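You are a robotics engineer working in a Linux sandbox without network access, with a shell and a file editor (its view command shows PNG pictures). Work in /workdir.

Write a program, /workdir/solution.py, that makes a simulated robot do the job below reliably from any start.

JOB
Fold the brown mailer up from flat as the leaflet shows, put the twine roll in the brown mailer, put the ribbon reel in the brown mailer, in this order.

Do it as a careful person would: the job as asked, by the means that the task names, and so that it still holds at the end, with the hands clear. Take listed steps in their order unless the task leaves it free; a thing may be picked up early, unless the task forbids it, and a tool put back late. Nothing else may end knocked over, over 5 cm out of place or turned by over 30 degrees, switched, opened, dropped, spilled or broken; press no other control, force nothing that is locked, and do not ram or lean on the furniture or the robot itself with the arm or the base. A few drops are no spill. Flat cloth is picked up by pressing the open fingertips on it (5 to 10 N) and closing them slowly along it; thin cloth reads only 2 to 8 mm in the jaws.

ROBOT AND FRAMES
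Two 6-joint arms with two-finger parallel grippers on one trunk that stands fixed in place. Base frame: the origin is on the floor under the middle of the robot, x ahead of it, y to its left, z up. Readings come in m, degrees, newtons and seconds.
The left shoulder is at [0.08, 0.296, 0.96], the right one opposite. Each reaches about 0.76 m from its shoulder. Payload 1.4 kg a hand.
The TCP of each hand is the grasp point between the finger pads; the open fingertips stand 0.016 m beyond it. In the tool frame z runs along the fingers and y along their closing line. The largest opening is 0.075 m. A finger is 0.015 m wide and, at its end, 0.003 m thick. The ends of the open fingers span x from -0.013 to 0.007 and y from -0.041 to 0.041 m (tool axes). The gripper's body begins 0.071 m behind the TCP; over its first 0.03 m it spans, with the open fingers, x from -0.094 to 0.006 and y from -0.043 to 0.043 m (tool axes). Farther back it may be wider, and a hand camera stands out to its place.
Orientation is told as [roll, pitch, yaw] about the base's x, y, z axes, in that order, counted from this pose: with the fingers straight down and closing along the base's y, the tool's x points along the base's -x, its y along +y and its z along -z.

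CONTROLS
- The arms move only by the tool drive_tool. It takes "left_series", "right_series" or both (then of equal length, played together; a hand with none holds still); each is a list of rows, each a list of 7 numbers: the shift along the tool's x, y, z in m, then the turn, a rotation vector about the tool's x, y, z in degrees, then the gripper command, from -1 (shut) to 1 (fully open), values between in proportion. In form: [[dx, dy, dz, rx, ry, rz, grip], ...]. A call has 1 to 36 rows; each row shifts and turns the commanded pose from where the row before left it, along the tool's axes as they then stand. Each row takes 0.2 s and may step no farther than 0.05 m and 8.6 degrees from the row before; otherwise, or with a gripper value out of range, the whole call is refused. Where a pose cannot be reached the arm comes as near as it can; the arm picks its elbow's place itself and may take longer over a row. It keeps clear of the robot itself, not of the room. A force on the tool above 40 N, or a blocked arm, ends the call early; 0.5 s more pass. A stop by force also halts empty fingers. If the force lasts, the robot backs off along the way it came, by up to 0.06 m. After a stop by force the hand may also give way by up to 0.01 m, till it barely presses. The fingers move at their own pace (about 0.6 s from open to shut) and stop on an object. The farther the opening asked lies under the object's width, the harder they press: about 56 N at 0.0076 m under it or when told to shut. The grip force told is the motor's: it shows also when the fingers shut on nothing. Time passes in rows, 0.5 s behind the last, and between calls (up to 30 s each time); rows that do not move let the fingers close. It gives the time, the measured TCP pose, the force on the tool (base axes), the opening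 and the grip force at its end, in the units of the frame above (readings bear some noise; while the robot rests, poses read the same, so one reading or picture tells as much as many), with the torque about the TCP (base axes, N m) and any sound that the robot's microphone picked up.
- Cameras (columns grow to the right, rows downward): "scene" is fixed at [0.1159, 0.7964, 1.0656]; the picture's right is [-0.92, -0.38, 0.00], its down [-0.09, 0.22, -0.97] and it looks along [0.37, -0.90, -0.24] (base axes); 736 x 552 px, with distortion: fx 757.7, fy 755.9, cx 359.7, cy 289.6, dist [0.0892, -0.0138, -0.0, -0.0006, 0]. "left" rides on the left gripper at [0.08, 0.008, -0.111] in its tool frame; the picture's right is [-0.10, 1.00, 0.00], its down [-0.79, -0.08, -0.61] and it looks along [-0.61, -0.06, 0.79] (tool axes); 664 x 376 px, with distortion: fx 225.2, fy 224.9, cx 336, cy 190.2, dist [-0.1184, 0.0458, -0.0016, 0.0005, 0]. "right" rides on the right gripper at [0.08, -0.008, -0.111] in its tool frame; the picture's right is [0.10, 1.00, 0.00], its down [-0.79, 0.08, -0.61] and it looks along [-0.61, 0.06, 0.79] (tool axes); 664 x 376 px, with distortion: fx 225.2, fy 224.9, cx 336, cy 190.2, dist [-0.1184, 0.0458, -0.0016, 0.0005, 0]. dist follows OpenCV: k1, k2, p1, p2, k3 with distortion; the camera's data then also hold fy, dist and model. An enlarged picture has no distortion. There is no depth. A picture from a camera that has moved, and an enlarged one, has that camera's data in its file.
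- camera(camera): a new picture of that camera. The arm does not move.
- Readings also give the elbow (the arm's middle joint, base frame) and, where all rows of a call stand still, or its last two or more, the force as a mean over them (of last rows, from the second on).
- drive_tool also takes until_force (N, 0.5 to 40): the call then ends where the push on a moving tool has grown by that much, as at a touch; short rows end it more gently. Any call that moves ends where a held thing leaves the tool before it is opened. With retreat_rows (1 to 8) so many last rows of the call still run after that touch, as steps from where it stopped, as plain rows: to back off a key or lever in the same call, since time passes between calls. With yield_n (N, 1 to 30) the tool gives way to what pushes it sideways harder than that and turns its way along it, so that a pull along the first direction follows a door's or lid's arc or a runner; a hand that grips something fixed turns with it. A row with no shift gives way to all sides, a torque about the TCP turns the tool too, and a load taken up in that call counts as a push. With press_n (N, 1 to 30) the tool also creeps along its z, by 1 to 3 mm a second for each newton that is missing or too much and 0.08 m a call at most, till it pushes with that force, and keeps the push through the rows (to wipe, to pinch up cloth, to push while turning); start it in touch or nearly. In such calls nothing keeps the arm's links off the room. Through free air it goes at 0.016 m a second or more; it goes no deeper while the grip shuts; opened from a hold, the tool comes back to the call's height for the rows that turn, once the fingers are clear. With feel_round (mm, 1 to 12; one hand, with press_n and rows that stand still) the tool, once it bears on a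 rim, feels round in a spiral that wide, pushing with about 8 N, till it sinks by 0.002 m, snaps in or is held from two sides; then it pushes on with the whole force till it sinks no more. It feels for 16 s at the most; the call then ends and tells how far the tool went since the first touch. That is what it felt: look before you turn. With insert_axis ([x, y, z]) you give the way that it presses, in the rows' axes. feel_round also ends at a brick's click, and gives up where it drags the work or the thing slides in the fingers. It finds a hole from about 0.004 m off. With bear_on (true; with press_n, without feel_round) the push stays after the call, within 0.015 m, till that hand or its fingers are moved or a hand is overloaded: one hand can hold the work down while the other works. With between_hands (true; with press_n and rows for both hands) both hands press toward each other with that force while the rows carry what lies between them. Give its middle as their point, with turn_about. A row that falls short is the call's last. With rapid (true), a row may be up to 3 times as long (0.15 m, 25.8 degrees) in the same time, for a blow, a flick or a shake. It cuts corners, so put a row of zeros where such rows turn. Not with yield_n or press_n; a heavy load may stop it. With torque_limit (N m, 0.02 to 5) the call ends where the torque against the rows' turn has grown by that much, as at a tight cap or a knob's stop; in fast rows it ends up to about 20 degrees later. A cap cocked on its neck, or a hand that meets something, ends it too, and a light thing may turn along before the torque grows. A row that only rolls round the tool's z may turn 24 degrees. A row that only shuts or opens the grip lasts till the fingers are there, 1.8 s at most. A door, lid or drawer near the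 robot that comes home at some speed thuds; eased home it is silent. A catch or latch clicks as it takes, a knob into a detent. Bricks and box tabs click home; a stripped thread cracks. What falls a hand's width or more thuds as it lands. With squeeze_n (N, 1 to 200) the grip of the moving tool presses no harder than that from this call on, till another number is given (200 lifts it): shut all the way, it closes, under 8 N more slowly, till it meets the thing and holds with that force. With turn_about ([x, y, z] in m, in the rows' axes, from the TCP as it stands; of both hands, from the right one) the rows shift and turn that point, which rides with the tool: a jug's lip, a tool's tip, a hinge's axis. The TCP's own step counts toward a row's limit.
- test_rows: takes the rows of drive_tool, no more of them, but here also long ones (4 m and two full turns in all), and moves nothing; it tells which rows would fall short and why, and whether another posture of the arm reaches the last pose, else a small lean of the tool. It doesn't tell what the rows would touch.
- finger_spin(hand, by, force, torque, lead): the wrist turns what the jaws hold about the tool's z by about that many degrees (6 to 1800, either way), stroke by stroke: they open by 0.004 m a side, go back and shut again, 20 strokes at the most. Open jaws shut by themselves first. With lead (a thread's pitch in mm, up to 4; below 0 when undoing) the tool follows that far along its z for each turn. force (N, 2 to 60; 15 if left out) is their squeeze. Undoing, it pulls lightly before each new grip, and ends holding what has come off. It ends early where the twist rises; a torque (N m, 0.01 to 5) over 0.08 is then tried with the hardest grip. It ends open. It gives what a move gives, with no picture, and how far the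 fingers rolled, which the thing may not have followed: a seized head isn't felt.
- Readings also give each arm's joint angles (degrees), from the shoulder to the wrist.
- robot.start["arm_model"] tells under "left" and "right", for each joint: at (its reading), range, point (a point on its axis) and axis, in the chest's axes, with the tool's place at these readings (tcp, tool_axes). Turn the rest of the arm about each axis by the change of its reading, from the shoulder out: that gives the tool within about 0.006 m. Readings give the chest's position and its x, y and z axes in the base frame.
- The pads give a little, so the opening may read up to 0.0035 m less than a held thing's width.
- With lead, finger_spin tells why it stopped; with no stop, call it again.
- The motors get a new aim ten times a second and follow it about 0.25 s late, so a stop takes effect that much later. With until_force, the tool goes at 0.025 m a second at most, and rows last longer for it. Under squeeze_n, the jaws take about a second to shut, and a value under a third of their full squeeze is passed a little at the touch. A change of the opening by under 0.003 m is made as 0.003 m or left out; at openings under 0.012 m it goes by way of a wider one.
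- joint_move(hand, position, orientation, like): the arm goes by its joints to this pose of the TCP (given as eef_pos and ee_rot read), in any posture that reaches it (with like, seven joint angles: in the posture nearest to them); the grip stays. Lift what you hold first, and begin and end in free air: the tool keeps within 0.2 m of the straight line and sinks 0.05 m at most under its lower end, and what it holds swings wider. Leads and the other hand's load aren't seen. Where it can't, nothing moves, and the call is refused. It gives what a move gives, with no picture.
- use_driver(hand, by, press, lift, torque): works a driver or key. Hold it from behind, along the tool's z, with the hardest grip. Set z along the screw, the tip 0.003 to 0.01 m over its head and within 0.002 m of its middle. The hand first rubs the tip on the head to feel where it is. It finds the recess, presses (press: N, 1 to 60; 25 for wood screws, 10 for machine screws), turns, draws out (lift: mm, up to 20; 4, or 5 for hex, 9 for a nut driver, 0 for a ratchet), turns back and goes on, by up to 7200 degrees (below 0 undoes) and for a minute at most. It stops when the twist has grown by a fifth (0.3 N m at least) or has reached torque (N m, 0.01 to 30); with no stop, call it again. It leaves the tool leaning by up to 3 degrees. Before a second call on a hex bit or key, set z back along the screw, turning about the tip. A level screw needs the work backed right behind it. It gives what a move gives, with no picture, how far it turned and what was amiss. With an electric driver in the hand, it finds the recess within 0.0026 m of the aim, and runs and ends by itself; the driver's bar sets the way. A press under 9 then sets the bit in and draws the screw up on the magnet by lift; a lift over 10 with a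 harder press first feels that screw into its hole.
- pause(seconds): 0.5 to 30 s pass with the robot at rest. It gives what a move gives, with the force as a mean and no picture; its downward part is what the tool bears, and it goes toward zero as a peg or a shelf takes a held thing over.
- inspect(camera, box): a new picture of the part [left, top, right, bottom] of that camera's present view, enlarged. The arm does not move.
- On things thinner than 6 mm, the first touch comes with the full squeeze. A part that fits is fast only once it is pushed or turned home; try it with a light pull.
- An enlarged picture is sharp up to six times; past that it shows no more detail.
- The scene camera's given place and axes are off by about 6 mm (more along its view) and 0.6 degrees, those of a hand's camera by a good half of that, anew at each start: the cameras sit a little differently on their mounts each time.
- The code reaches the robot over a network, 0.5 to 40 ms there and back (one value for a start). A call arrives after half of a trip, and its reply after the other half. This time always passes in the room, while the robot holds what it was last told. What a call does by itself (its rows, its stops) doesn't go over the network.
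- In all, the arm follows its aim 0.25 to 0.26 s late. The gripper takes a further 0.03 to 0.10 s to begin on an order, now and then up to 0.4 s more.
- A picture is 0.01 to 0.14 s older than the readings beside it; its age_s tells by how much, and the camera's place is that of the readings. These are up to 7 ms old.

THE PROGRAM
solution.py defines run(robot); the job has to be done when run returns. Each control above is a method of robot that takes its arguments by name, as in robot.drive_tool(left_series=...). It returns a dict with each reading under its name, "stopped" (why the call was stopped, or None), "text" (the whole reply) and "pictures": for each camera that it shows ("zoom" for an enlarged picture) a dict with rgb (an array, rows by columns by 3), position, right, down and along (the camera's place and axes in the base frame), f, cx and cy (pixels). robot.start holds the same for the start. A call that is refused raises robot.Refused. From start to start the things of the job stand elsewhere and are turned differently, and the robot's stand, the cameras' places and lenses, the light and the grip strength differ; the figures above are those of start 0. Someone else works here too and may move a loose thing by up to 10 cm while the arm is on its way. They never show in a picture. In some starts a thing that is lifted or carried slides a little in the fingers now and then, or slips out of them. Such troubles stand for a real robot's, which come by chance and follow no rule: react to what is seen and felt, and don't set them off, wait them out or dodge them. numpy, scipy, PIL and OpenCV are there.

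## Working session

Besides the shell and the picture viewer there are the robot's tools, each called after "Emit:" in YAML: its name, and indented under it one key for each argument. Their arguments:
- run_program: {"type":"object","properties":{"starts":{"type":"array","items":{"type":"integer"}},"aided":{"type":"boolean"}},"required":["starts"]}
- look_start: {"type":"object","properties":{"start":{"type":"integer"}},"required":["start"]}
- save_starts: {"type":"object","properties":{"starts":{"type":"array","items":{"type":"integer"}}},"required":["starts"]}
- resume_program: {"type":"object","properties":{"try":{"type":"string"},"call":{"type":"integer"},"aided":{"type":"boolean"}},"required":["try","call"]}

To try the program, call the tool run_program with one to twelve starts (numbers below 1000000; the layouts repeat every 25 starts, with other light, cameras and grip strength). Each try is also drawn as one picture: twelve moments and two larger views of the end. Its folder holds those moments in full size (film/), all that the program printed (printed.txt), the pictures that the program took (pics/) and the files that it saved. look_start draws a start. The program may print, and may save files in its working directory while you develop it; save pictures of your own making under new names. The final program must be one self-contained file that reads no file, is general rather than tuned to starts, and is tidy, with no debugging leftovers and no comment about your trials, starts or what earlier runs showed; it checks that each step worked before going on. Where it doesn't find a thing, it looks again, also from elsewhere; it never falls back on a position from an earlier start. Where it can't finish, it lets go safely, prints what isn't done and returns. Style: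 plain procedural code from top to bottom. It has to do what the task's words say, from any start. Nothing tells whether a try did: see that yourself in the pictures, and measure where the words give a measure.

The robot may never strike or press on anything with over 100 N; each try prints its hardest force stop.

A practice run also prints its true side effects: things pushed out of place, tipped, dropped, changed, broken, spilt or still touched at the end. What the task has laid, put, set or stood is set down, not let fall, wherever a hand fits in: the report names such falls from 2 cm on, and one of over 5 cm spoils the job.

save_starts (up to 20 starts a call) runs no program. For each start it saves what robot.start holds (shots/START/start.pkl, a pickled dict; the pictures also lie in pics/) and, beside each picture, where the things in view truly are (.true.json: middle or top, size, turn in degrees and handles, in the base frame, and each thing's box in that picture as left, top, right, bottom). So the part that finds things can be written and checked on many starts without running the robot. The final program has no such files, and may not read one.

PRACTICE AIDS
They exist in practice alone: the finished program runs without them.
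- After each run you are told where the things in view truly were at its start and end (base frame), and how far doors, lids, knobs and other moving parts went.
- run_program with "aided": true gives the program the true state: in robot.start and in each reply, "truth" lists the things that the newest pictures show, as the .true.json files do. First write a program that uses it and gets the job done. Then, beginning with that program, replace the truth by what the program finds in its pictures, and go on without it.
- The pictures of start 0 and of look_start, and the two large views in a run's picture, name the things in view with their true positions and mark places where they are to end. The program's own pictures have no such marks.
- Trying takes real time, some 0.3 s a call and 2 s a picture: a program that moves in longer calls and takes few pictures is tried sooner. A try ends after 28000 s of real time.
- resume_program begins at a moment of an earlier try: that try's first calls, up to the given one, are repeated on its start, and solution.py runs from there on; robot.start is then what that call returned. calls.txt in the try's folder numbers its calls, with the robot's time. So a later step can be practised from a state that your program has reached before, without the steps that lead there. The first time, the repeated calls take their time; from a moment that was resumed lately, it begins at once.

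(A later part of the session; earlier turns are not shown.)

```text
truly, parts that move: brown mailer right front ear turns from 90 (shut) to 0 (open) degrees: -0 at the start, -23.2 to 154.7 on the way, 89.4 at the end; brown mailer right outer wall turns from 90 (shut) to 0 (open) degrees: -0 at the start, -0.2 to 90.5 on the way, 89.5 at the end; brown mailer right wall top turns from 90 (shut) to 0 (open) degrees: -0 at the start, -0 to 98.2 on the way, 93.5 at the end; brown mailer right inner wall turns from 90 (shut) to 0 (open) degrees: -0 at the start, -1 to 110.5 on the way, 85.8 at the end; brown mailer left front ear turns from 90 (shut) to 0 (open) degrees: -0 at the start, -23.2 to 154.3 on the way, 89.4 at the end; brown mailer right back ear turns from 90 (shut) to 0 (open) degrees: 0 at the start, 0 to 144.3 on the way, 89.4 at the end; brown mailer front wall turns from 90 (shut) to 0 (open) degrees: 0 at the start, 0 to 144.5 on the way, 89.6 at the end; brown mailer left outer wall turns from 90 (shut) to 0 (open) degrees: -0 at the start, -0.2 to 90.5 on the way, 89.5 at the end
The mailer is folded, with the twine roll and the ribbon reel in it.

start 613: the program ran to its end; ended at 1092 s after 722 calls; force stops 0; side effects: none; picture: runs/089_start613/film.png
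truly, at the start (base frame, m): brown mailer middle [0.419, 0.014, 0.741], turned -22.0 degrees; twine roll middle [0.48, 0.331, 0.759], turned 38.0 degrees; brown mailer inside top [0.42, 0.017, 0.743], turned -22.0 degrees; ribbon reel middle [0.32, -0.25, 0.75], turned -41.0 degrees; brown mailer front wall middle [0.389, -0.058, 0.741], turned to 0.0 degrees (shut 90.0, open 0.0); brown mailer left front ear middle [0.29, -0.017, 0.741], turned to -0.0 degrees (shut 90.0, open 0.0); brown mailer left back ear middle [0.348, 0.125, 0.741], turned to 0.0 degrees (shut 90.0, open 0.0); brown mailer left wall top middle [0.285, 0.069, 0.741], turned to -0.0 degrees (shut 90.0, open 0.0); brown mailer left inner wall middle [0.258, 0.08, 0.741], turned to -0.0 degrees (shut 90.0, open 0.0); brown mailer left outer wall middle [0.312, 0.057, 0.741], turned to -0.0 degrees (shut 90.0, open 0.0); brown mailer left lid wing middle [0.389, 0.194, 0.741], turned to 0.0 degrees (shut 90.0, open 0.0); brown mailer right front ear middle [0.489, -0.098, 0.741], turned to -0.0 degrees (shut 90.0, open 0.0); brown mailer back wall middle [0.448, 0.086, 0.741], turned to -0.0 degrees (shut 90.0, open 0.0); brown mailer right outer wall middle [0.525, -0.03, 0.741], turned to -0.0 degrees (shut 90.0, open 0.0); brown mailer lid middle [0.477, 0.157, 0.741], turned to -0.0 degrees (shut 90.0, open 0.0); brown mailer right wall top middle [0.553, -0.041, 0.741], turned to -0.0 degrees (shut 90.0, open 0.0)
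truly, at the end (base frame, m): brown mailer middle [0.45, 0.025, 0.742], turned -95.0 degrees; twine roll middle [0.462, 0.058, 0.762], turned 32.0 degrees; brown mailer inside top [0.454, 0.025, 0.743], turned -95.0 degrees; ribbon reel middle [0.443, -0.003, 0.753], turned -47.0 degrees; brown mailer left lid wing middle [0.514, 0.116, 0.845], turned to 0.2 degrees (shut 90.0, open 0.0); brown mailer left wall top middle [0.458, 0.11, 0.794], turned to 95.0 degrees (shut 90.0, open 0.0); brown mailer left outer wall middle [0.458, 0.113, 0.768], turned to 89.5 degrees (shut 90.0, open 0.0); brown mailer left inner wall middle [0.457, 0.106, 0.768], turned to 84.2 degrees (shut 90.0, open 0.0); brown mailer right lid wing middle [0.496, -0.076, 0.845], turned to 0.2 degrees (shut 90.0, open 0.0); brown mailer right wall top middle [0.442, -0.06, 0.794], turned to 93.4 degrees (shut 90.0, open 0.0); brown mailer right outer wall middle [0.442, -0.063, 0.768], turned to 89.5 degrees (shut 90.0, open 0.0); brown mailer tuck flap middle [0.505, 0.02, 0.917], turned to 12.1 degrees (shut 90.0, open 0.0); brown mailer right inner wall middle [0.443, -0.056, 0.768], turned to 85.8 degrees (shut 90.0, open 0.0); brown mailer right back ear middle [0.471, -0.062, 0.767], turned to 89.4 degrees (shut 90.0, open 0.0); brown mailer front wall middle [0.398, 0.03, 0.768], turned to 89.4 degrees (shut 90.0, open 0.0); wooden tray middle [0.465, 0.595, 0.754], turned -90.0 degrees
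truly, parts that move: brown mailer front wall turns from 90 (shut) to 0 (open) degrees: 0 at the start, 0 to 143.3 on the way, 89.4 at the end; brown mailer left front ear turns from 90 (shut) to 0 (open) degrees: -0 at the start, -19.8 to 150.6 on the way, 89.4 at the end; brown mailer left back ear turns from 90 (shut) to 0 (open) degrees: 0 at the start, 0 to 145.8 on the way, 89.4 at the end; brown mailer left wall top turns from 90 (shut) to 0 (open) degrees: -0 at the start, -0.3 to 98.6 on the way, 95 at the end; brown mailer left inner wall turns from 90 (shut) to 0 (open) degrees: -0 at the start, -0.5 to 109.7 on the way, 84.2 at the end; brown mailer left outer wall turns from 90 (shut) to 0 (open) degrees: -0 at the start, -0.2 to 90.5 on the way, 89.5 at the end; brown mailer left lid wing turns from 90 (shut) to 0 (open) degrees: 0 at the start, 0 to 0.3 on the way, 0.2 at the end; brown mailer right front ear turns from 90 (shut) to 0 (open) degrees: -0 at the start, -19.8 to 151.6 on the way, 89.4 at the end
The mailer is folded, with the twine roll and the ribbon reel in it.

start 615: the program ran to its end; ended at 1098 s after 725 calls; force stops 1, the hardest at 40 N; side effects: none; picture: runs/089_start615/film.png
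truly, at the start (base frame, m): brown mailer middle [0.435, -0.091, 0.741], turned -114.0 degrees; twine roll middle [0.579, 0.197, 0.759], turned -14.0 degrees; brown mailer inside top [0.438, -0.093, 0.743], turned -114.0 degrees; ribbon reel middle [0.467, -0.339, 0.75], turned 168.0 degrees; wooden tray middle [0.465, 0.495, 0.754], turned -90.0 degrees; brown mailer right inner wall middle [0.363, -0.249, 0.741], turned to -0.0 degrees (shut 90.0, open 0.0); brown mailer right wall top middle [0.375, -0.223, 0.741], turned to -0.0 degrees (shut 90.0, open 0.0); brown mailer right outer wall middle [0.387, -0.196, 0.741], turned to -0.0 degrees (shut 90.0, open 0.0); brown mailer right front ear middle [0.32, -0.157, 0.741], turned to -0.0 degrees (shut 90.0, open 0.0); brown mailer right back ear middle [0.46, -0.22, 0.741], turned to 0.0 degrees (shut 90.0, open 0.0)
truly, at the end (base frame, m): brown mailer middle [0.453, -0.01, 0.742], turned -94.0 degrees; twine roll middle [0.463, 0.023, 0.762], turned -16.0 degrees; brown mailer inside top [0.457, -0.011, 0.743], turned -94.0 degrees; ribbon reel middle [0.446, -0.037, 0.753], turned 166.0 degrees; brown mailer right lid wing middle [0.499, -0.11, 0.845], turned to 0.3 degrees (shut 90.0, open 0.0); wooden tray middle [0.465, 0.495, 0.754], turned -90.0 degrees; brown mailer right wall top middle [0.447, -0.096, 0.794], turned to 93.5 degrees (shut 90.0, open 0.0); brown mailer right outer wall middle [0.447, -0.099, 0.768], turned to 89.5 degrees (shut 90.0, open 0.0); brown mailer left lid wing middle [0.512, 0.082, 0.845], turned to -0.9 degrees (shut 90.0, open 0.0); brown mailer left wall top middle [0.459, 0.075, 0.794], turned to 95.0 degrees (shut 90.0, open 0.0); brown mailer right inner wall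 middle [0.448, -0.092, 0.768], turned to 85.7 degrees (shut 90.0, open 0.0); brown mailer left outer wall middle [0.459, 0.078, 0.768], turned to 89.5 degrees (shut 90.0, open 0.0); brown mailer left inner wall middle [0.459, 0.071, 0.768], turned to 84.2 degrees (shut 90.0, open 0.0); brown mailer left back ear middle [0.488, 0.072, 0.767], turned to 89.4 degrees (shut 90.0, open 0.0); brown mailer tuck flap middle [0.499, -0.014, 0.916], turned to 17.0 degrees (shut 90.0, open 0.0); brown mailer lid middle [0.505, -0.014, 0.844], turned to 0.0 degrees (shut 90.0, open 0.0)
truly, parts that move: brown mailer right inner wall turns from 90 (shut) to 0 (open) degrees: -0 at the start, -0 to 109.7 on the way, 85.7 at the end; brown mailer right wall top turns from 90 (shut) to 0 (open) degrees: -0 at the start, -0.6 to 98.1 on the way, 93.5 at the end; brown mailer right outer wall turns from 90 (shut) to 0 (open) degrees: -0 at the start, -0.2 to 90.4 on the way, 89.5 at the end; brown mailer right front ear turns from 90 (shut) to 0 (open) degrees: -0 at the start, -27.9 to 153.9 on the way, 89.4 at the end; brown mailer right back ear turns from 90 (shut) to 0 (open) degrees: 0 at the start, 0 to 141.7 on the way, 89.4 at the end; brown mailer left front ear turns from 90 (shut) to 0 (open) degrees: -0 at the start, -27.9 to 154.2 on the way, 89.4 at the end; brown mailer left inner wall turns from 90 (shut) to 0 (open) degrees: -0 at the start, -0 to 110.7 on the way, 84.2 at the end; brown mailer left wall top turns from 90 (shut) to 0 (open) degrees: -0 at the start, -0.1 to 99.3 on the way, 95 at the end
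The mailer is folded, with the twine roll and the ribbon reel in it.

start 617: the program ran to its end; ended at 1291 s after 851 calls; force stops 0; side effects: none; picture: runs/089_start617/film.png
truly, at the start (base frame, m): brown mailer middle [0.495, 0.081, 0.741], turned -3.0 degrees; twine roll middle [0.437, 0.431, 0.759], turned -49.0 degrees; brown mailer inside top [0.495, 0.085, 0.743], turned -3.0 degrees; ribbon reel middle [0.555, -0.203, 0.75], turned 149.0 degrees; wooden tray middle [0.465, 0.645, 0.754], turned -90.0 degrees; brown mailer left lid wing middle [0.408, 0.241, 0.741], turned to 0.0 degrees (shut 90.0, open 0.0); brown mailer tuck flap middle [0.508, 0.308, 0.741], turned to -0.0 degrees (shut 90.0, open 0.0)
truly, at the end (base frame, m): brown mailer middle [0.471, 0.03, 0.742], turned -89.0 degrees; twine roll middle [0.477, 0.065, 0.762], turned -51.0 degrees; brown mailer inside top [0.475, 0.03, 0.743], turned -89.0 degrees; ribbon reel middle [0.462, 0.003, 0.753], turned 151.0 degrees; brown mailer left lid wing middle [0.523, 0.126, 0.845], turned to 0.2 degrees (shut 90.0, open 0.0); brown mailer left wall top middle [0.469, 0.115, 0.794], turned to 95.0 degrees (shut 90.0, open 0.0); brown mailer left outer wall middle [0.469, 0.118, 0.768], turned to 89.5 degrees (shut 90.0, open 0.0); brown mailer left inner wall middle [0.469, 0.111, 0.768], turned to 84.2 degrees (shut 90.0, open 0.0); brown mailer right lid wing middle [0.526, -0.066, 0.845], turned to -1.2 degrees (shut 90.0, open 0.0); brown mailer right wall top middle [0.472, -0.056, 0.794], turned to 93.3 degrees (shut 90.0, open 0.0); brown mailer tuck flap middle [0.519, 0.03, 0.916], turned to 17.4 degrees (shut 90.0, open 0.0); brown mailer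 right outer wall middle [0.472, -0.059, 0.768], turned to 89.5 degrees (shut 90.0, open 0.0); brown mailer right inner wall middle [0.472, -0.052, 0.768], turned to 85.9 degrees (shut 90.0, open 0.0); brown mailer front wall middle [0.419, 0.029, 0.768], turned to 89.5 degrees (shut 90.0, open 0.0); brown mailer lid middle [0.524, 0.03, 0.844], turned to -1.1 degrees (shut 90.0, open 0.0); wooden tray middle [0.465, 0.645, 0.754], turned -90.0 degrees
truly, parts that move: brown mailer left lid wing turns from 90 (shut) to 0 (open) degrees: 0 at the start, 0 to 0.4 on the way, 0.2 at the end; brown mailer tuck flap turns from 90 (shut) to 0 (open) degrees: -0 at the start, -0 to 23.3 on the way, 17.4 at the end; brown mailer left back ear turns from 90 (shut) to 0 (open) degrees: 0 at the start, 0 to 145.1 on the way, 89.4 at the end; brown mailer lid turns from 90 (shut) to 0 (open) degrees: -0 at the start, -9.9 to 11.8 on the way, -1.1 at the end; brown mailer left inner wall turns from 90 (shut) to 0 (open) degrees: -0 at the start, -0.3 to 111.1 on the way, 84.2 at the end; brown mailer back wall turns from 90 (shut) to 0 (open) degrees: -0 at the start, -0.1 to 127.2 on the way, 89.5 at the end; brown mailer left wall top turns from 90 (shut) to 0 (open) degrees: -0 at the start, -0.1 to 99.4 on the way, 95 at the end; brown mailer left outer wall turns from 90 (shut) to 0 (open) degrees: -0 at the start, -0.2 to 90.5 on the way, 89.5 at the end
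The mailer is folded, with the twine roll and the ribbon reel in it.

start 619: the program ran to its end; ended at 1119 s after 724 calls; force stops 0; side effects: none; picture: runs/089_start619/film.png
truly, at the start (base frame, m): brown mailer middle [0.387, 0.114, 0.741], turned 49.0 degrees; twine roll middle [0.4, 0.378, 0.759], turned 59.0 degrees; brown mailer inside top [0.384, 0.116, 0.743], turned 49.0 degrees; ribbon reel middle [0.398, -0.122, 0.75], turned -21.0 degrees; brown mailer right lid wing middle [0.333, 0.288, 0.741], turned to 0.0 degrees (shut 90.0, open 0.0); brown mailer lid middle [0.27, 0.215, 0.741], turned to -0.0 degrees (shut 90.0, open 0.0); brown mailer tuck flap middle [0.216, 0.263, 0.741], turned to -0.0 degrees (shut 90.0, open 0.0); brown mailer back wall middle [0.328, 0.165, 0.741], turned to -0.0 degrees (shut 90.0, open 0.0); brown mailer right back ear middle [0.4, 0.245, 0.741], turned to 0.0 degrees (shut 90.0, open 0.0); brown mailer left lid wing middle [0.207, 0.143, 0.741], turned to 0.0 degrees (shut 90.0, open 0.0); brown mailer left back ear middle [0.259, 0.083, 0.741], turned to 0.0 degrees (shut 90.0, open 0.0); brown mailer right outer wall middle [0.462, 0.201, 0.741], turned to -0.0 degrees (shut 90.0, open 0.0); brown mailer right wall top middle [0.482, 0.223, 0.741], turned to -0.0 degrees (shut 90.0, open 0.0); brown mailer right inner wall middle [0.501, 0.245, 0.741], turned to -0.0 degrees (shut 90.0, open 0.0); brown mailer left outer wall middle [0.311, 0.027, 0.741], turned to -0.0 degrees (shut 90.0, open 0.0); brown mailer right front ear middle [0.515, 0.144, 0.741], turned to -0.0 degrees (shut 90.0, open 0.0)
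truly, at the end (base frame, m): brown mailer middle [0.455, 0.02, 0.742], turned -96.0 degrees; twine roll middle [0.47, 0.054, 0.762], turned 51.0 degrees; brown mailer inside top [0.459, 0.019, 0.743], turned -96.0 degrees; ribbon reel middle [0.448, -0.006, 0.753], turned -28.0 degrees; brown mailer left lid wing middle [0.518, 0.109, 0.845], turned to 0.1 degrees (shut 90.0, open 0.0); brown mailer left wall top middle [0.465, 0.104, 0.794], turned to 95.0 degrees (shut 90.0, open 0.0); brown mailer right lid wing middle [0.497, -0.082, 0.845], turned to -0.1 degrees (shut 90.0, open 0.0); brown mailer left outer wall middle [0.465, 0.108, 0.768], turned to 89.5 degrees (shut 90.0, open 0.0); brown mailer left inner wall middle [0.464, 0.101, 0.768], turned to 84.2 degrees (shut 90.0, open 0.0); brown mailer right wall top middle [0.446, -0.065, 0.794], turned to 93.7 degrees (shut 90.0, open 0.0); brown mailer left back ear middle [0.494, 0.101, 0.767], turned to 89.4 degrees (shut 90.0, open 0.0); brown mailer right outer wall middle [0.445, -0.068, 0.768], turned to 89.5 degrees (shut 90.0, open 0.0); brown mailer right inner wall middle [0.446, -0.061, 0.768], turned to 85.6 degrees (shut 90.0, open 0.0); brown mailer tuck flap middle [0.502, 0.014, 0.916], turned to 14.9 degrees (shut 90.0, open 0.0); brown mailer front wall middle [0.404, 0.025, 0.768], turned to 89.5 degrees (shut 90.0, open 0.0); wooden tray middle [0.465, 0.595, 0.754], turned -90.0 degrees
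truly, parts that move: brown mailer right lid wing turns from 90 (shut) to 0 (open) degrees: 0 at the start, -0.2 to 0.2 on the way, -0.1 at the end; brown mailer lid turns from 90 (shut) to 0 (open) degrees: -0 at the start, -9 to 11.9 on the way, -0.2 at the end; brown mailer tuck flap turns from 90 (shut) to 0 (open) degrees: -0 at the start, -0 to 20.7 on the way, 14.9 at the end; brown mailer back wall turns from 90 (shut) to 0 (open) degrees: -0 at the start, -0.1 to 127.2 on the way, 89.5 at the end; brown mailer right back ear turns from 90 (shut) to 0 (open) degrees: 0 at the start, 0 to 141.2 on the way, 89.4 at the end; brown mailer left lid wing turns from 90 (shut) to 0 (open) degrees: 0 at the start, 0 to 0.3 on the way, 0.1 at the end; brown mailer left back ear turns from 90 (shut) to 0 (open) degrees: 0 at the start, 0 to 149 on the way, 89.4 at the end; brown mailer right outer wall turns from 90 (shut) to 0 (open) degrees: -0 at the start, -0.3 to 90.4 on the way, 89.5 at the end
The mailer is folded, with the twine roll and the ribbon reel in it.

start 621: the program ran to its end; ended at 1250 s after 820 calls; force stops 2, the hardest at 40 N; side effects: none; picture: runs/089_start621/film.png
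truly, at the start (base frame, m): brown mailer middle [0.521, -0.139, 0.741], turned 114.0 degrees; twine roll middle [0.442, 0.263, 0.759], turned -50.0 degrees; brown mailer inside top [0.517, -0.141, 0.743], turned 114.0 degrees; ribbon reel middle [0.344, -0.349, 0.75], turned 116.0 degrees; wooden tray middle [0.465, 0.495, 0.754], turned -90.0 degrees; brown mailer tuck flap middle [0.313, -0.231, 0.741], turned to -0.0 degrees (shut 90.0, open 0.0); brown mailer lid middle [0.379, -0.202, 0.741], turned to -0.0 degrees (shut 90.0, open 0.0); brown mailer right lid wing middle [0.34, -0.114, 0.741], turned to 0.0 degrees (shut 90.0, open 0.0); brown mailer left lid wing middle [0.417, -0.29, 0.741], turned to 0.0 degrees (shut 90.0, open 0.0); brown mailer back wall middle [0.449, -0.171, 0.741], turned to -0.0 degrees (shut 90.0, open 0.0); brown mailer right back ear middle [0.408, -0.072, 0.741], turned to 0.0 degrees (shut 90.0, open 0.0); brown mailer left back ear middle [0.494, -0.268, 0.741], turned to 0.0 degrees (shut 90.0, open 0.0); brown mailer right outer wall middle [0.475, -0.034, 0.741], turned to -0.0 degrees (shut 90.0, open 0.0); brown mailer left outer wall middle [0.567, -0.245, 0.741], turned to -0.0 degrees (shut 90.0, open 0.0); brown mailer right wall top middle [0.463, -0.007, 0.741], turned to -0.0 degrees (shut 90.0, open 0.0); brown mailer left wall top middle [0.579, -0.272, 0.741], turned to -0.0 degrees (shut 90.0, open 0.0)
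truly, at the end (base frame, m): brown mailer middle [0.446, -0.001, 0.742], turned -94.0 degrees; twine roll middle [0.461, 0.038, 0.762], turned -56.0 degrees; brown mailer inside top [0.45, -0.001, 0.743], turned -94.0 degrees; ribbon reel middle [0.437, -0.025, 0.753], turned 113.0 degrees; wooden tray middle [0.465, 0.495, 0.754], turned -90.0 degrees; brown mailer right lid wing middle [0.492, -0.101, 0.845], turned to -1.2 degrees (shut 90.0, open 0.0); brown mailer right wall top middle [0.44, -0.086, 0.794], turned to 93.5 degrees (shut 90.0, open 0.0); brown mailer left lid wing middle [0.506, 0.091, 0.845], turned to -0.0 degrees (shut 90.0, open 0.0); brown mailer left wall top middle [0.452, 0.084, 0.794], turned to 95.0 degrees (shut 90.0, open 0.0); brown mailer right outer wall middle [0.44, -0.089, 0.768], turned to 89.5 degrees (shut 90.0, open 0.0); brown mailer left outer wall middle [0.453, 0.087, 0.768], turned to 89.5 degrees (shut 90.0, open 0.0); brown mailer right inner wall middle [0.44, -0.082, 0.768], turned to 85.7 degrees (shut 90.0, open 0.0); brown mailer left inner wall middle [0.452, 0.08, 0.768], turned to 84.2 degrees (shut 90.0, open 0.0); brown mailer tuck flap middle [0.494, -0.004, 0.916], turned to 16.8 degrees (shut 90.0, open 0.0); brown mailer lid middle [0.499, -0.005, 0.844], turned to -0.6 degrees (shut 90.0, open 0.0); brown mailer front wall middle [0.395, 0.003, 0.768], turned to 89.5 degrees (shut 90.0, open 0.0)
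truly, parts that move: brown mailer tuck flap turns from 90 (shut) to 0 (open) degrees: -0 at the start, -0 to 27.8 on the way, 16.8 at the end; brown mailer lid turns from 90 (shut) to 0 (open) degrees: -0 at the start, -11.1 to 11.8 on the way, -0.6 at the end; brown mailer right lid wing turns from 90 (shut) to 0 (open) degrees: 0 at the start, -2.3 to 0.6 on the way, -1.2 at the end; brown mailer left lid wing turns from 90 (shut) to 0 (open) degrees: 0 at the start, 0 to 0.4 on the way, -0 at the end; brown mailer back wall turns from 90 (shut) to 0 (open) degrees: -0 at the start, -0.1 to 128.1 on the way, 89.5 at the end; brown mailer right back ear turns from 90 (shut) to 0 (open) degrees: 0 at the start, 0 to 146.3 on the way, 89.4 at the end; brown mailer left back ear turns from 90 (shut) to 0 (open) degrees: 0 at the start, 0 to 141.1 on the way, 89.4 at the end; brown mailer right outer wall turns from 90 (shut) to 0 (open) degrees: -0 at the start, -0.2 to 90.5 on the way, 89.5 at the end
The mailer is folded, with the twine roll and the ribbon reel in it.

start 624: the program ran to its end; ended at 1138 s after 749 calls; force stops 0; side effects: none; picture: runs/089_start624/film.png
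truly, at the start (base frame, m): brown mailer middle [0.401, 0.101, 0.741], turned -169.0 degrees; twine roll middle [0.308, 0.347, 0.759], turned 122.0 degrees; brown mailer inside top [0.401, 0.097, 0.743], turned -169.0 degrees; ribbon reel middle [0.501, -0.224, 0.75], turned -114.0 degrees; brown mailer right front ear middle [0.281, 0.156, 0.741], turned to -0.0 degrees (shut 90.0, open 0.0); brown mailer front wall middle [0.386, 0.177, 0.741], turned to 0.0 degrees (shut 90.0, open 0.0); brown mailer right outer wall middle [0.288, 0.079, 0.741], turned to -0.0 degrees (shut 90.0, open 0.0); brown mailer right wall top middle [0.258, 0.074, 0.741], turned to -0.0 degrees (shut 90.0, open 0.0); brown mailer left front ear middle [0.492, 0.196, 0.741], turned to -0.0 degrees (shut 90.0, open 0.0); brown mailer right inner wall middle [0.23, 0.068, 0.741], turned to -0.0 degrees (shut 90.0, open 0.0); brown mailer left outer wall middle [0.514, 0.122, 0.741], turned to -0.0 degrees (shut 90.0, open 0.0); brown mailer right back ear middle [0.31, 0.006, 0.741], turned to 0.0 degrees (shut 90.0, open 0.0); brown mailer back wall middle [0.415, 0.024, 0.741], turned to -0.0 degrees (shut 90.0, open 0.0); brown mailer left wall top middle [0.543, 0.128, 0.741], turned to -0.0 degrees (shut 90.0, open 0.0); brown mailer left inner wall middle [0.572, 0.133, 0.741], turned to -0.0 degrees (shut 90.0, open 0.0); brown mailer left back ear middle [0.52, 0.046, 0.741], turned to 0.0 degrees (shut 90.0, open 0.0)
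truly, at the end (base frame, m): brown mailer middle [0.453, 0.025, 0.741], turned -89.0 degrees; twine roll middle [0.463, 0.066, 0.762], turned 121.0 degrees; brown mailer inside top [0.457, 0.025, 0.743], turned -89.0 degrees; ribbon reel middle [0.448, 0.003, 0.753], turned -116.0 degrees; brown mailer left lid wing middle [0.504, 0.122, 0.845], turned to 0.2 degrees (shut 90.0, open 0.0); brown mailer left wall top middle [0.452, 0.111, 0.794], turned to 94.9 degrees (shut 90.0, open 0.0); brown mailer left outer wall middle [0.452, 0.114, 0.768], turned to 89.5 degrees (shut 90.0, open 0.0); brown mailer left inner wall middle [0.452, 0.107, 0.768], turned to 84.3 degrees (shut 90.0, open 0.0); brown mailer right lid wing middle [0.507, -0.07, 0.845], turned to 0.3 degrees (shut 90.0, open 0.0); brown mailer right wall top middle [0.454, -0.06, 0.794], turned to 92.8 degrees (shut 90.0, open 0.0); brown mailer right outer wall middle [0.454, -0.063, 0.768], turned to 89.5 degrees (shut 90.0, open 0.0); brown mailer tuck flap middle [0.501, 0.026, 0.917], turned to 12.8 degrees (shut 90.0, open 0.0); wooden tray middle [0.415, 0.595, 0.754], turned -90.0 degrees; brown mailer right inner wall middle [0.454, -0.056, 0.768], turned to 86.4 degrees (shut 90.0, open 0.0); brown mailer right back ear middle [0.484, -0.059, 0.767], turned to 89.4 degrees (shut 90.0, open 0.0); brown mailer lid middle [0.506, 0.026, 0.844], turned to -0.1 degrees (shut 90.0, open 0.0)
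truly, parts that move: brown mailer right front ear turns from 90 (shut) to 0 (open) degrees: -0 at the start, -27.9 to 155.4 on the way, 89.4 at the end; brown mailer front wall turns from 90 (shut) to 0 (open) degrees: 0 at the start, 0 to 146.4 on the way, 89.4 at the end; brown mailer right outer wall turns from 90 (shut) to 0 (open) degrees: -0 at the start, -0.3 to 90.4 on the way, 89.5 at the end; brown mailer right wall top turns from 90 (shut) to 0 (open) degrees: -0 at the start, -0.1 to 94.9 on the way, 92.8 at the end; brown mailer left front ear turns from 90 (shut) to 0 (open) degrees: -0 at the start, -27.9 to 157.4 on the way, 89.4 at the end; brown mailer right inner wall turns from 90 (shut) to 0 (open) degrees: -0 at the start, -0.2 to 116.1 on the way, 86.4 at the end; brown mailer left outer wall turns from 90 (shut) to 0 (open) degrees: -0 at the start, -0.3 to 90.5 on the way, 89.5 at the end; brown mailer right back ear turns from 90 (shut) to 0 (open) degrees: 0 at the start, 0 to 145.1 on the way, 89.4 at the end
The mailer is folded, with the twine roll and the ribbon reel in it.
```

```bash
cd /workdir && md5sum solution.py final_089.py && wc -l solution.py && python3 -m py_compile solution.py && grep -n -i -E "truth|open\(|pickle|DEV\b|imwrite|np\.save|np\.load" solution.py | head; ls runs | tail -15
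```

```text
713636a5042231e0f7df7ca6b1289a9a  solution.py
713636a5042231e0f7df7ca6b1289a9a  final_089.py
1855 solution.py
087_start520
087_start522
088_start508
089_start601
089_start603
089_start605
089_start607
089_start609
089_start611
089_start613
089_start615
089_start617
089_start619
089_start621
089_start624
```

View /workdir/runs/089_start624/film.png

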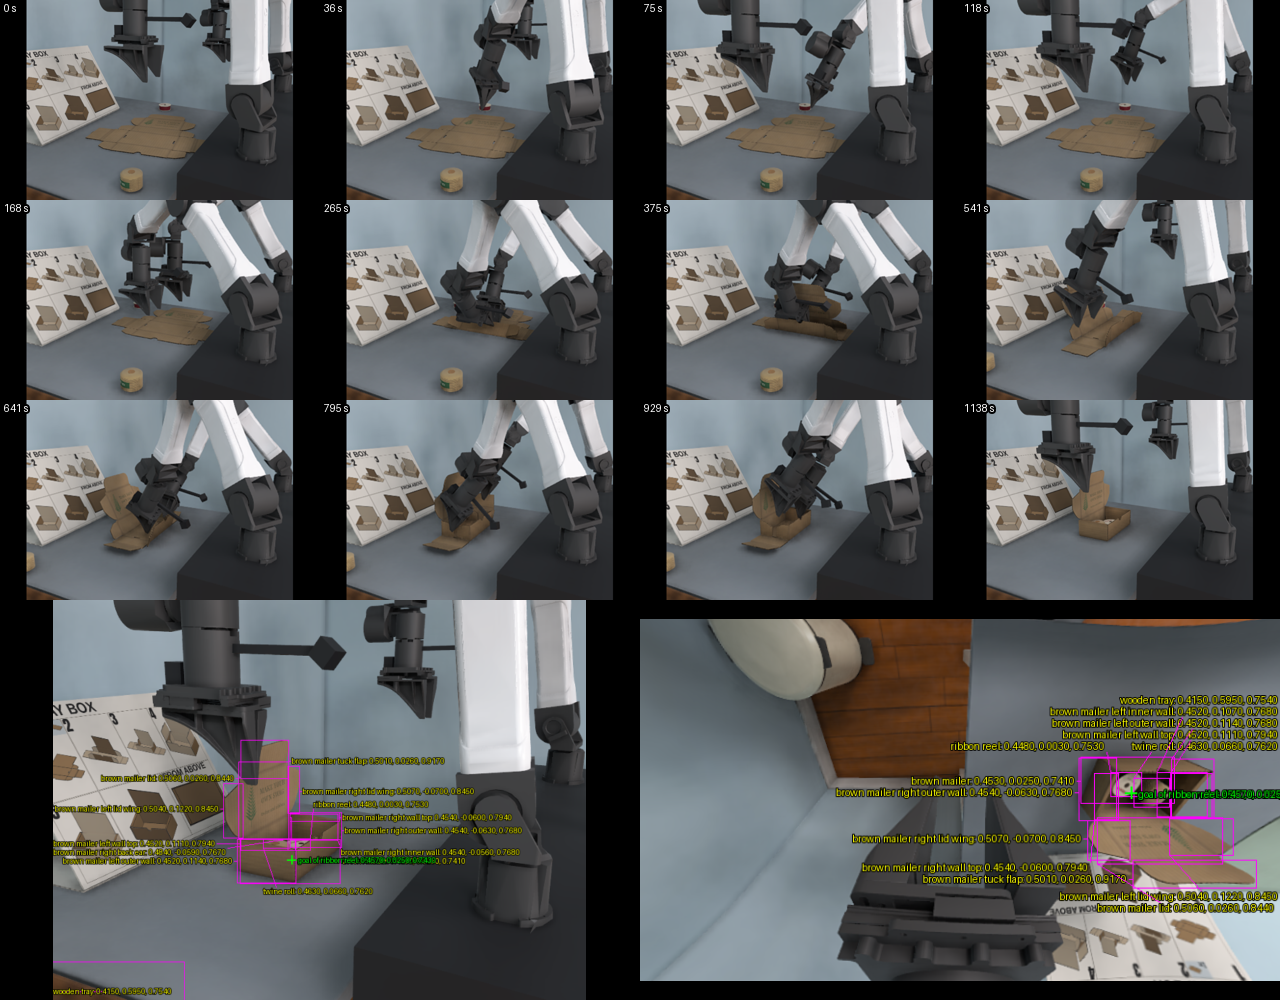

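Emit:
run_program:
  starts: [600,602,604,606,608,610,612,614,616,618,620,622]
  aided: false

```text
start 600: the program ran to its end; ended at 1130 s after 735 calls; force stops 0; side effects: none; picture: runs/090_start600/film.png
truly, at the start (base frame, m): brown mailer middle [0.504, 0.139, 0.741], turned 169.0 degrees; twine roll middle [0.394, 0.313, 0.759], turned -74.0 degrees; brown mailer inside top [0.503, 0.135, 0.743], turned 169.0 degrees; ribbon reel middle [0.471, -0.162, 0.75], turned -115.0 degrees; brown mailer right inner wall middle [0.333, 0.172, 0.741], turned to -0.0 degrees (shut 90.0, open 0.0); brown mailer right wall top middle [0.362, 0.166, 0.741], turned to -0.0 degrees (shut 90.0, open 0.0); brown mailer right outer wall middle [0.391, 0.161, 0.741], turned to -0.0 degrees (shut 90.0, open 0.0); brown mailer right front ear middle [0.413, 0.235, 0.741], turned to -0.0 degrees (shut 90.0, open 0.0); brown mailer right back ear middle [0.385, 0.084, 0.741], turned to 0.0 degrees (shut 90.0, open 0.0); brown mailer front wall middle [0.519, 0.216, 0.741], turned to 0.0 degrees (shut 90.0, open 0.0); brown mailer right lid wing middle [0.381, 0.005, 0.741], turned to 0.0 degrees (shut 90.0, open 0.0); brown mailer back wall middle [0.49, 0.063, 0.741], turned to -0.0 degrees (shut 90.0, open 0.0); brown mailer lid middle [0.475, -0.012, 0.741], turned to -0.0 degrees (shut 90.0, open 0.0); brown mailer left front ear middle [0.624, 0.195, 0.741], turned to -0.0 degrees (shut 90.0, open 0.0); brown mailer left outer wall middle [0.617, 0.118, 0.741], turned to -0.0 degrees (shut 90.0, open 0.0); brown mailer left back ear middle [0.595, 0.044, 0.741], turned to 0.0 degrees (shut 90.0, open 0.0)
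truly, at the end (base frame, m): brown mailer middle [0.462, 0.002, 0.741], turned -97.0 degrees; twine roll middle [0.468, 0.039, 0.762], turned -84.0 degrees; brown mailer inside top [0.466, 0.001, 0.743], turned -97.0 degrees; ribbon reel middle [0.453, -0.023, 0.753], turned -121.0 degrees; brown mailer right lid wing middle [0.503, -0.1, 0.845], turned to 0.2 degrees (shut 90.0, open 0.0); brown mailer right wall top middle [0.452, -0.083, 0.794], turned to 93.2 degrees (shut 90.0, open 0.0); brown mailer left wall top middle [0.472, 0.086, 0.794], turned to 94.5 degrees (shut 90.0, open 0.0); brown mailer left lid wing middle [0.526, 0.091, 0.845], turned to 0.2 degrees (shut 90.0, open 0.0); brown mailer right outer wall middle [0.452, -0.086, 0.768], turned to 89.5 degrees (shut 90.0, open 0.0); brown mailer left outer wall middle [0.472, 0.09, 0.768], turned to 89.5 degrees (shut 90.0, open 0.0); brown mailer right inner wall middle [0.452, -0.079, 0.768], turned to 86.0 degrees (shut 90.0, open 0.0); brown mailer left inner wall middle [0.472, 0.083, 0.768], turned to 84.7 degrees (shut 90.0, open 0.0); brown mailer tuck flap middle [0.509, -0.004, 0.916], turned to 17.0 degrees (shut 90.0, open 0.0); brown mailer front wall middle [0.411, 0.008, 0.768], turned to 89.4 degrees (shut 90.0, open 0.0); brown mailer lid middle [0.514, -0.004, 0.844], turned to -0.1 degrees (shut 90.0, open 0.0); wooden tray middle [0.515, 0.595, 0.754], turned -90.0 degrees
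truly, parts that move: brown mailer right inner wall turns from 90 (shut) to 0 (open) degrees: -0 at the start, -0 to 109.9 on the way, 86 at the end; brown mailer right wall top turns from 90 (shut) to 0 (open) degrees: -0 at the start, -0 to 98 on the way, 93.2 at the end; brown mailer right outer wall turns from 90 (shut) to 0 (open) degrees: -0 at the start, -0.3 to 90.5 on the way, 89.5 at the end; brown mailer right front ear turns from 90 (shut) to 0 (open) degrees: -0 at the start, -28.1 to 156 on the way, 89.4 at the end; brown mailer right back ear turns from 90 (shut) to 0 (open) degrees: 0 at the start, 0 to 143.1 on the way, 89.4 at the end; brown mailer front wall turns from 90 (shut) to 0 (open) degrees: 0 at the start, 0 to 146.9 on the way, 89.4 at the end; brown mailer right lid wing turns from 90 (shut) to 0 (open) degrees: 0 at the start, 0 to 0.5 on the way, 0.2 at the end; brown mailer back wall turns from 90 (shut) to 0 (open) degrees: -0 at the start, -0.1 to 127.5 on the way, 89.3 at the end
The mailer is folded, with the twine roll and the ribbon reel in it.

start 602: the program ran to its end; ended at 1119 s after 732 calls; force stops 0; side effects: none; picture: runs/090_start602/film.png
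truly, at the start (base frame, m): brown mailer middle [0.472, -0.096, 0.741], turned -18.0 degrees; twine roll middle [0.355, 0.208, 0.759], turned -156.0 degrees; brown mailer inside top [0.473, -0.092, 0.743], turned -18.0 degrees; ribbon reel middle [0.337, -0.369, 0.75], turned -27.0 degrees; brown mailer left front ear middle [0.346, -0.136, 0.741], turned to -0.0 degrees (shut 90.0, open 0.0); brown mailer left back ear middle [0.394, 0.01, 0.741], turned to 0.0 degrees (shut 90.0, open 0.0); brown mailer left lid wing middle [0.429, 0.081, 0.741], turned to 0.0 degrees (shut 90.0, open 0.0); brown mailer front wall middle [0.448, -0.17, 0.741], turned to 0.0 degrees (shut 90.0, open 0.0); brown mailer left inner wall middle [0.307, -0.042, 0.741], turned to -0.0 degrees (shut 90.0, open 0.0); brown mailer left wall top middle [0.334, -0.051, 0.741], turned to -0.0 degrees (shut 90.0, open 0.0); brown mailer left outer wall middle [0.363, -0.06, 0.741], turned to -0.0 degrees (shut 90.0, open 0.0); brown mailer right front ear middle [0.55, -0.202, 0.741], turned to -0.0 degrees (shut 90.0, open 0.0); brown mailer lid middle [0.52, 0.051, 0.741], turned to -0.0 degrees (shut 90.0, open 0.0); brown mailer back wall middle [0.496, -0.022, 0.741], turned to -0.0 degrees (shut 90.0, open 0.0); brown mailer tuck flap middle [0.543, 0.12, 0.741], turned to -0.0 degrees (shut 90.0, open 0.0); brown mailer right outer wall middle [0.581, -0.132, 0.741], turned to -0.0 degrees (shut 90.0, open 0.0)
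truly, at the end (base frame, m): brown mailer middle [0.446, -0.011, 0.742], turned -91.0 degrees; twine roll middle [0.456, 0.024, 0.762], turned -159.0 degrees; brown mailer inside top [0.45, -0.011, 0.743], turned -91.0 degrees; ribbon reel middle [0.439, -0.037, 0.753], turned -28.0 degrees; wooden tray middle [0.415, 0.445, 0.754], turned -90.0 degrees; brown mailer right lid wing middle [0.497, -0.108, 0.845], turned to -0.1 degrees (shut 90.0, open 0.0); brown mailer right wall top middle [0.445, -0.096, 0.794], turned to 93.2 degrees (shut 90.0, open 0.0); brown mailer left lid wing middle [0.5, 0.084, 0.845], turned to 0.3 degrees (shut 90.0, open 0.0); brown mailer right outer wall middle [0.445, -0.099, 0.768], turned to 89.5 degrees (shut 90.0, open 0.0); brown mailer left wall top middle [0.448, 0.074, 0.794], turned to 95.0 degrees (shut 90.0, open 0.0); brown mailer right inner wall middle [0.445, -0.092, 0.768], turned to 86.0 degrees (shut 90.0, open 0.0); brown mailer left outer wall middle [0.448, 0.078, 0.768], turned to 89.5 degrees (shut 90.0, open 0.0); brown mailer left inner wall middle [0.448, 0.07, 0.768], turned to 84.2 degrees (shut 90.0, open 0.0); brown mailer left back ear middle [0.477, 0.074, 0.767], turned to 89.4 degrees (shut 90.0, open 0.0); brown mailer tuck flap middle [0.492, -0.012, 0.916], turned to 17.8 degrees (shut 90.0, open 0.0); brown mailer lid middle [0.499, -0.012, 0.844], turned to 0.1 degrees (shut 90.0, open 0.0)
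truly, parts that move: brown mailer left front ear turns from 90 (shut) to 0 (open) degrees: -0 at the start, -24.7 to 158.1 on the way, 89.4 at the end; brown mailer left back ear turns from 90 (shut) to 0 (open) degrees: 0 at the start, 0 to 141.3 on the way, 89.4 at the end; brown mailer left lid wing turns from 90 (shut) to 0 (open) degrees: 0 at the start, 0 to 0.5 on the way, 0.3 at the end; brown mailer front wall turns from 90 (shut) to 0 (open) degrees: 0 at the start, 0 to 145.1 on the way, 89.4 at the end; brown mailer left inner wall turns from 90 (shut) to 0 (open) degrees: -0 at the start, -0 to 110.8 on the way, 84.2 at the end; brown mailer left wall top turns from 90 (shut) to 0 (open) degrees: -0 at the start, -0 to 99.4 on the way, 95 at the end; brown mailer left outer wall turns from 90 (shut) to 0 (open) degrees: -0 at the start, -0.2 to 90.5 on the way, 89.5 at the end; brown mailer right front ear turns from 90 (shut) to 0 (open) degrees: -0 at the start, -24.7 to 154.2 on the way, 89.4 at the end
The mailer is folded, with the twine roll and the ribbon reel in it.

start 604: the program ran to its end; ended at 1247 s after 823 calls; force stops 0; side effects: none; picture: runs/090_start604/film.png
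truly, at the start (base frame, m): brown mailer middle [0.484, 0.028, 0.741], turned -81.0 degrees; twine roll middle [0.654, 0.236, 0.759], turned -110.0 degrees; brown mailer inside top [0.488, 0.028, 0.743], turned -81.0 degrees; ribbon reel middle [0.539, -0.25, 0.75], turned 77.0 degrees; wooden tray middle [0.565, 0.545, 0.754], turned -90.0 degrees; brown mailer left inner wall middle [0.458, 0.199, 0.741], turned to -0.0 degrees (shut 90.0, open 0.0); brown mailer left wall top middle [0.462, 0.171, 0.741], turned to -0.0 degrees (shut 90.0, open 0.0)
truly, at the end (base frame, m): brown mailer middle [0.473, 0.0, 0.741], turned -93.0 degrees; twine roll middle [0.482, 0.038, 0.762], turned -114.0 degrees; brown mailer inside top [0.477, 0.0, 0.743], turned -93.0 degrees; ribbon reel middle [0.466, -0.025, 0.753], turned 77.0 degrees; brown mailer right lid wing middle [0.521, -0.099, 0.845], turned to -1.2 degrees (shut 90.0, open 0.0); brown mailer right wall top middle [0.468, -0.085, 0.794], turned to 93.1 degrees (shut 90.0, open 0.0); brown mailer left lid wing middle [0.531, 0.093, 0.845], turned to 0.2 degrees (shut 90.0, open 0.0); brown mailer left wall top middle [0.478, 0.085, 0.794], turned to 94.9 degrees (shut 90.0, open 0.0); brown mailer right outer wall middle [0.468, -0.089, 0.768], turned to 89.5 degrees (shut 90.0, open 0.0); brown mailer right inner wall middle [0.469, -0.081, 0.768], turned to 86.1 degrees (shut 90.0, open 0.0); brown mailer left outer wall middle [0.478, 0.088, 0.768], turned to 89.5 degrees (shut 90.0, open 0.0); brown mailer left inner wall middle [0.477, 0.081, 0.768], turned to 84.3 degrees (shut 90.0, open 0.0); brown mailer tuck flap middle [0.521, -0.003, 0.916], turned to 15.5 degrees (shut 90.0, open 0.0); wooden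 tray middle [0.565, 0.545, 0.754], turned -90.0 degrees; brown mailer front wall middle [0.421, 0.003, 0.768], turned to 89.4 degrees (shut 90.0, open 0.0); brown mailer lid middle [0.526, -0.003, 0.844], turned to -1.2 degrees (shut 90.0, open 0.0)
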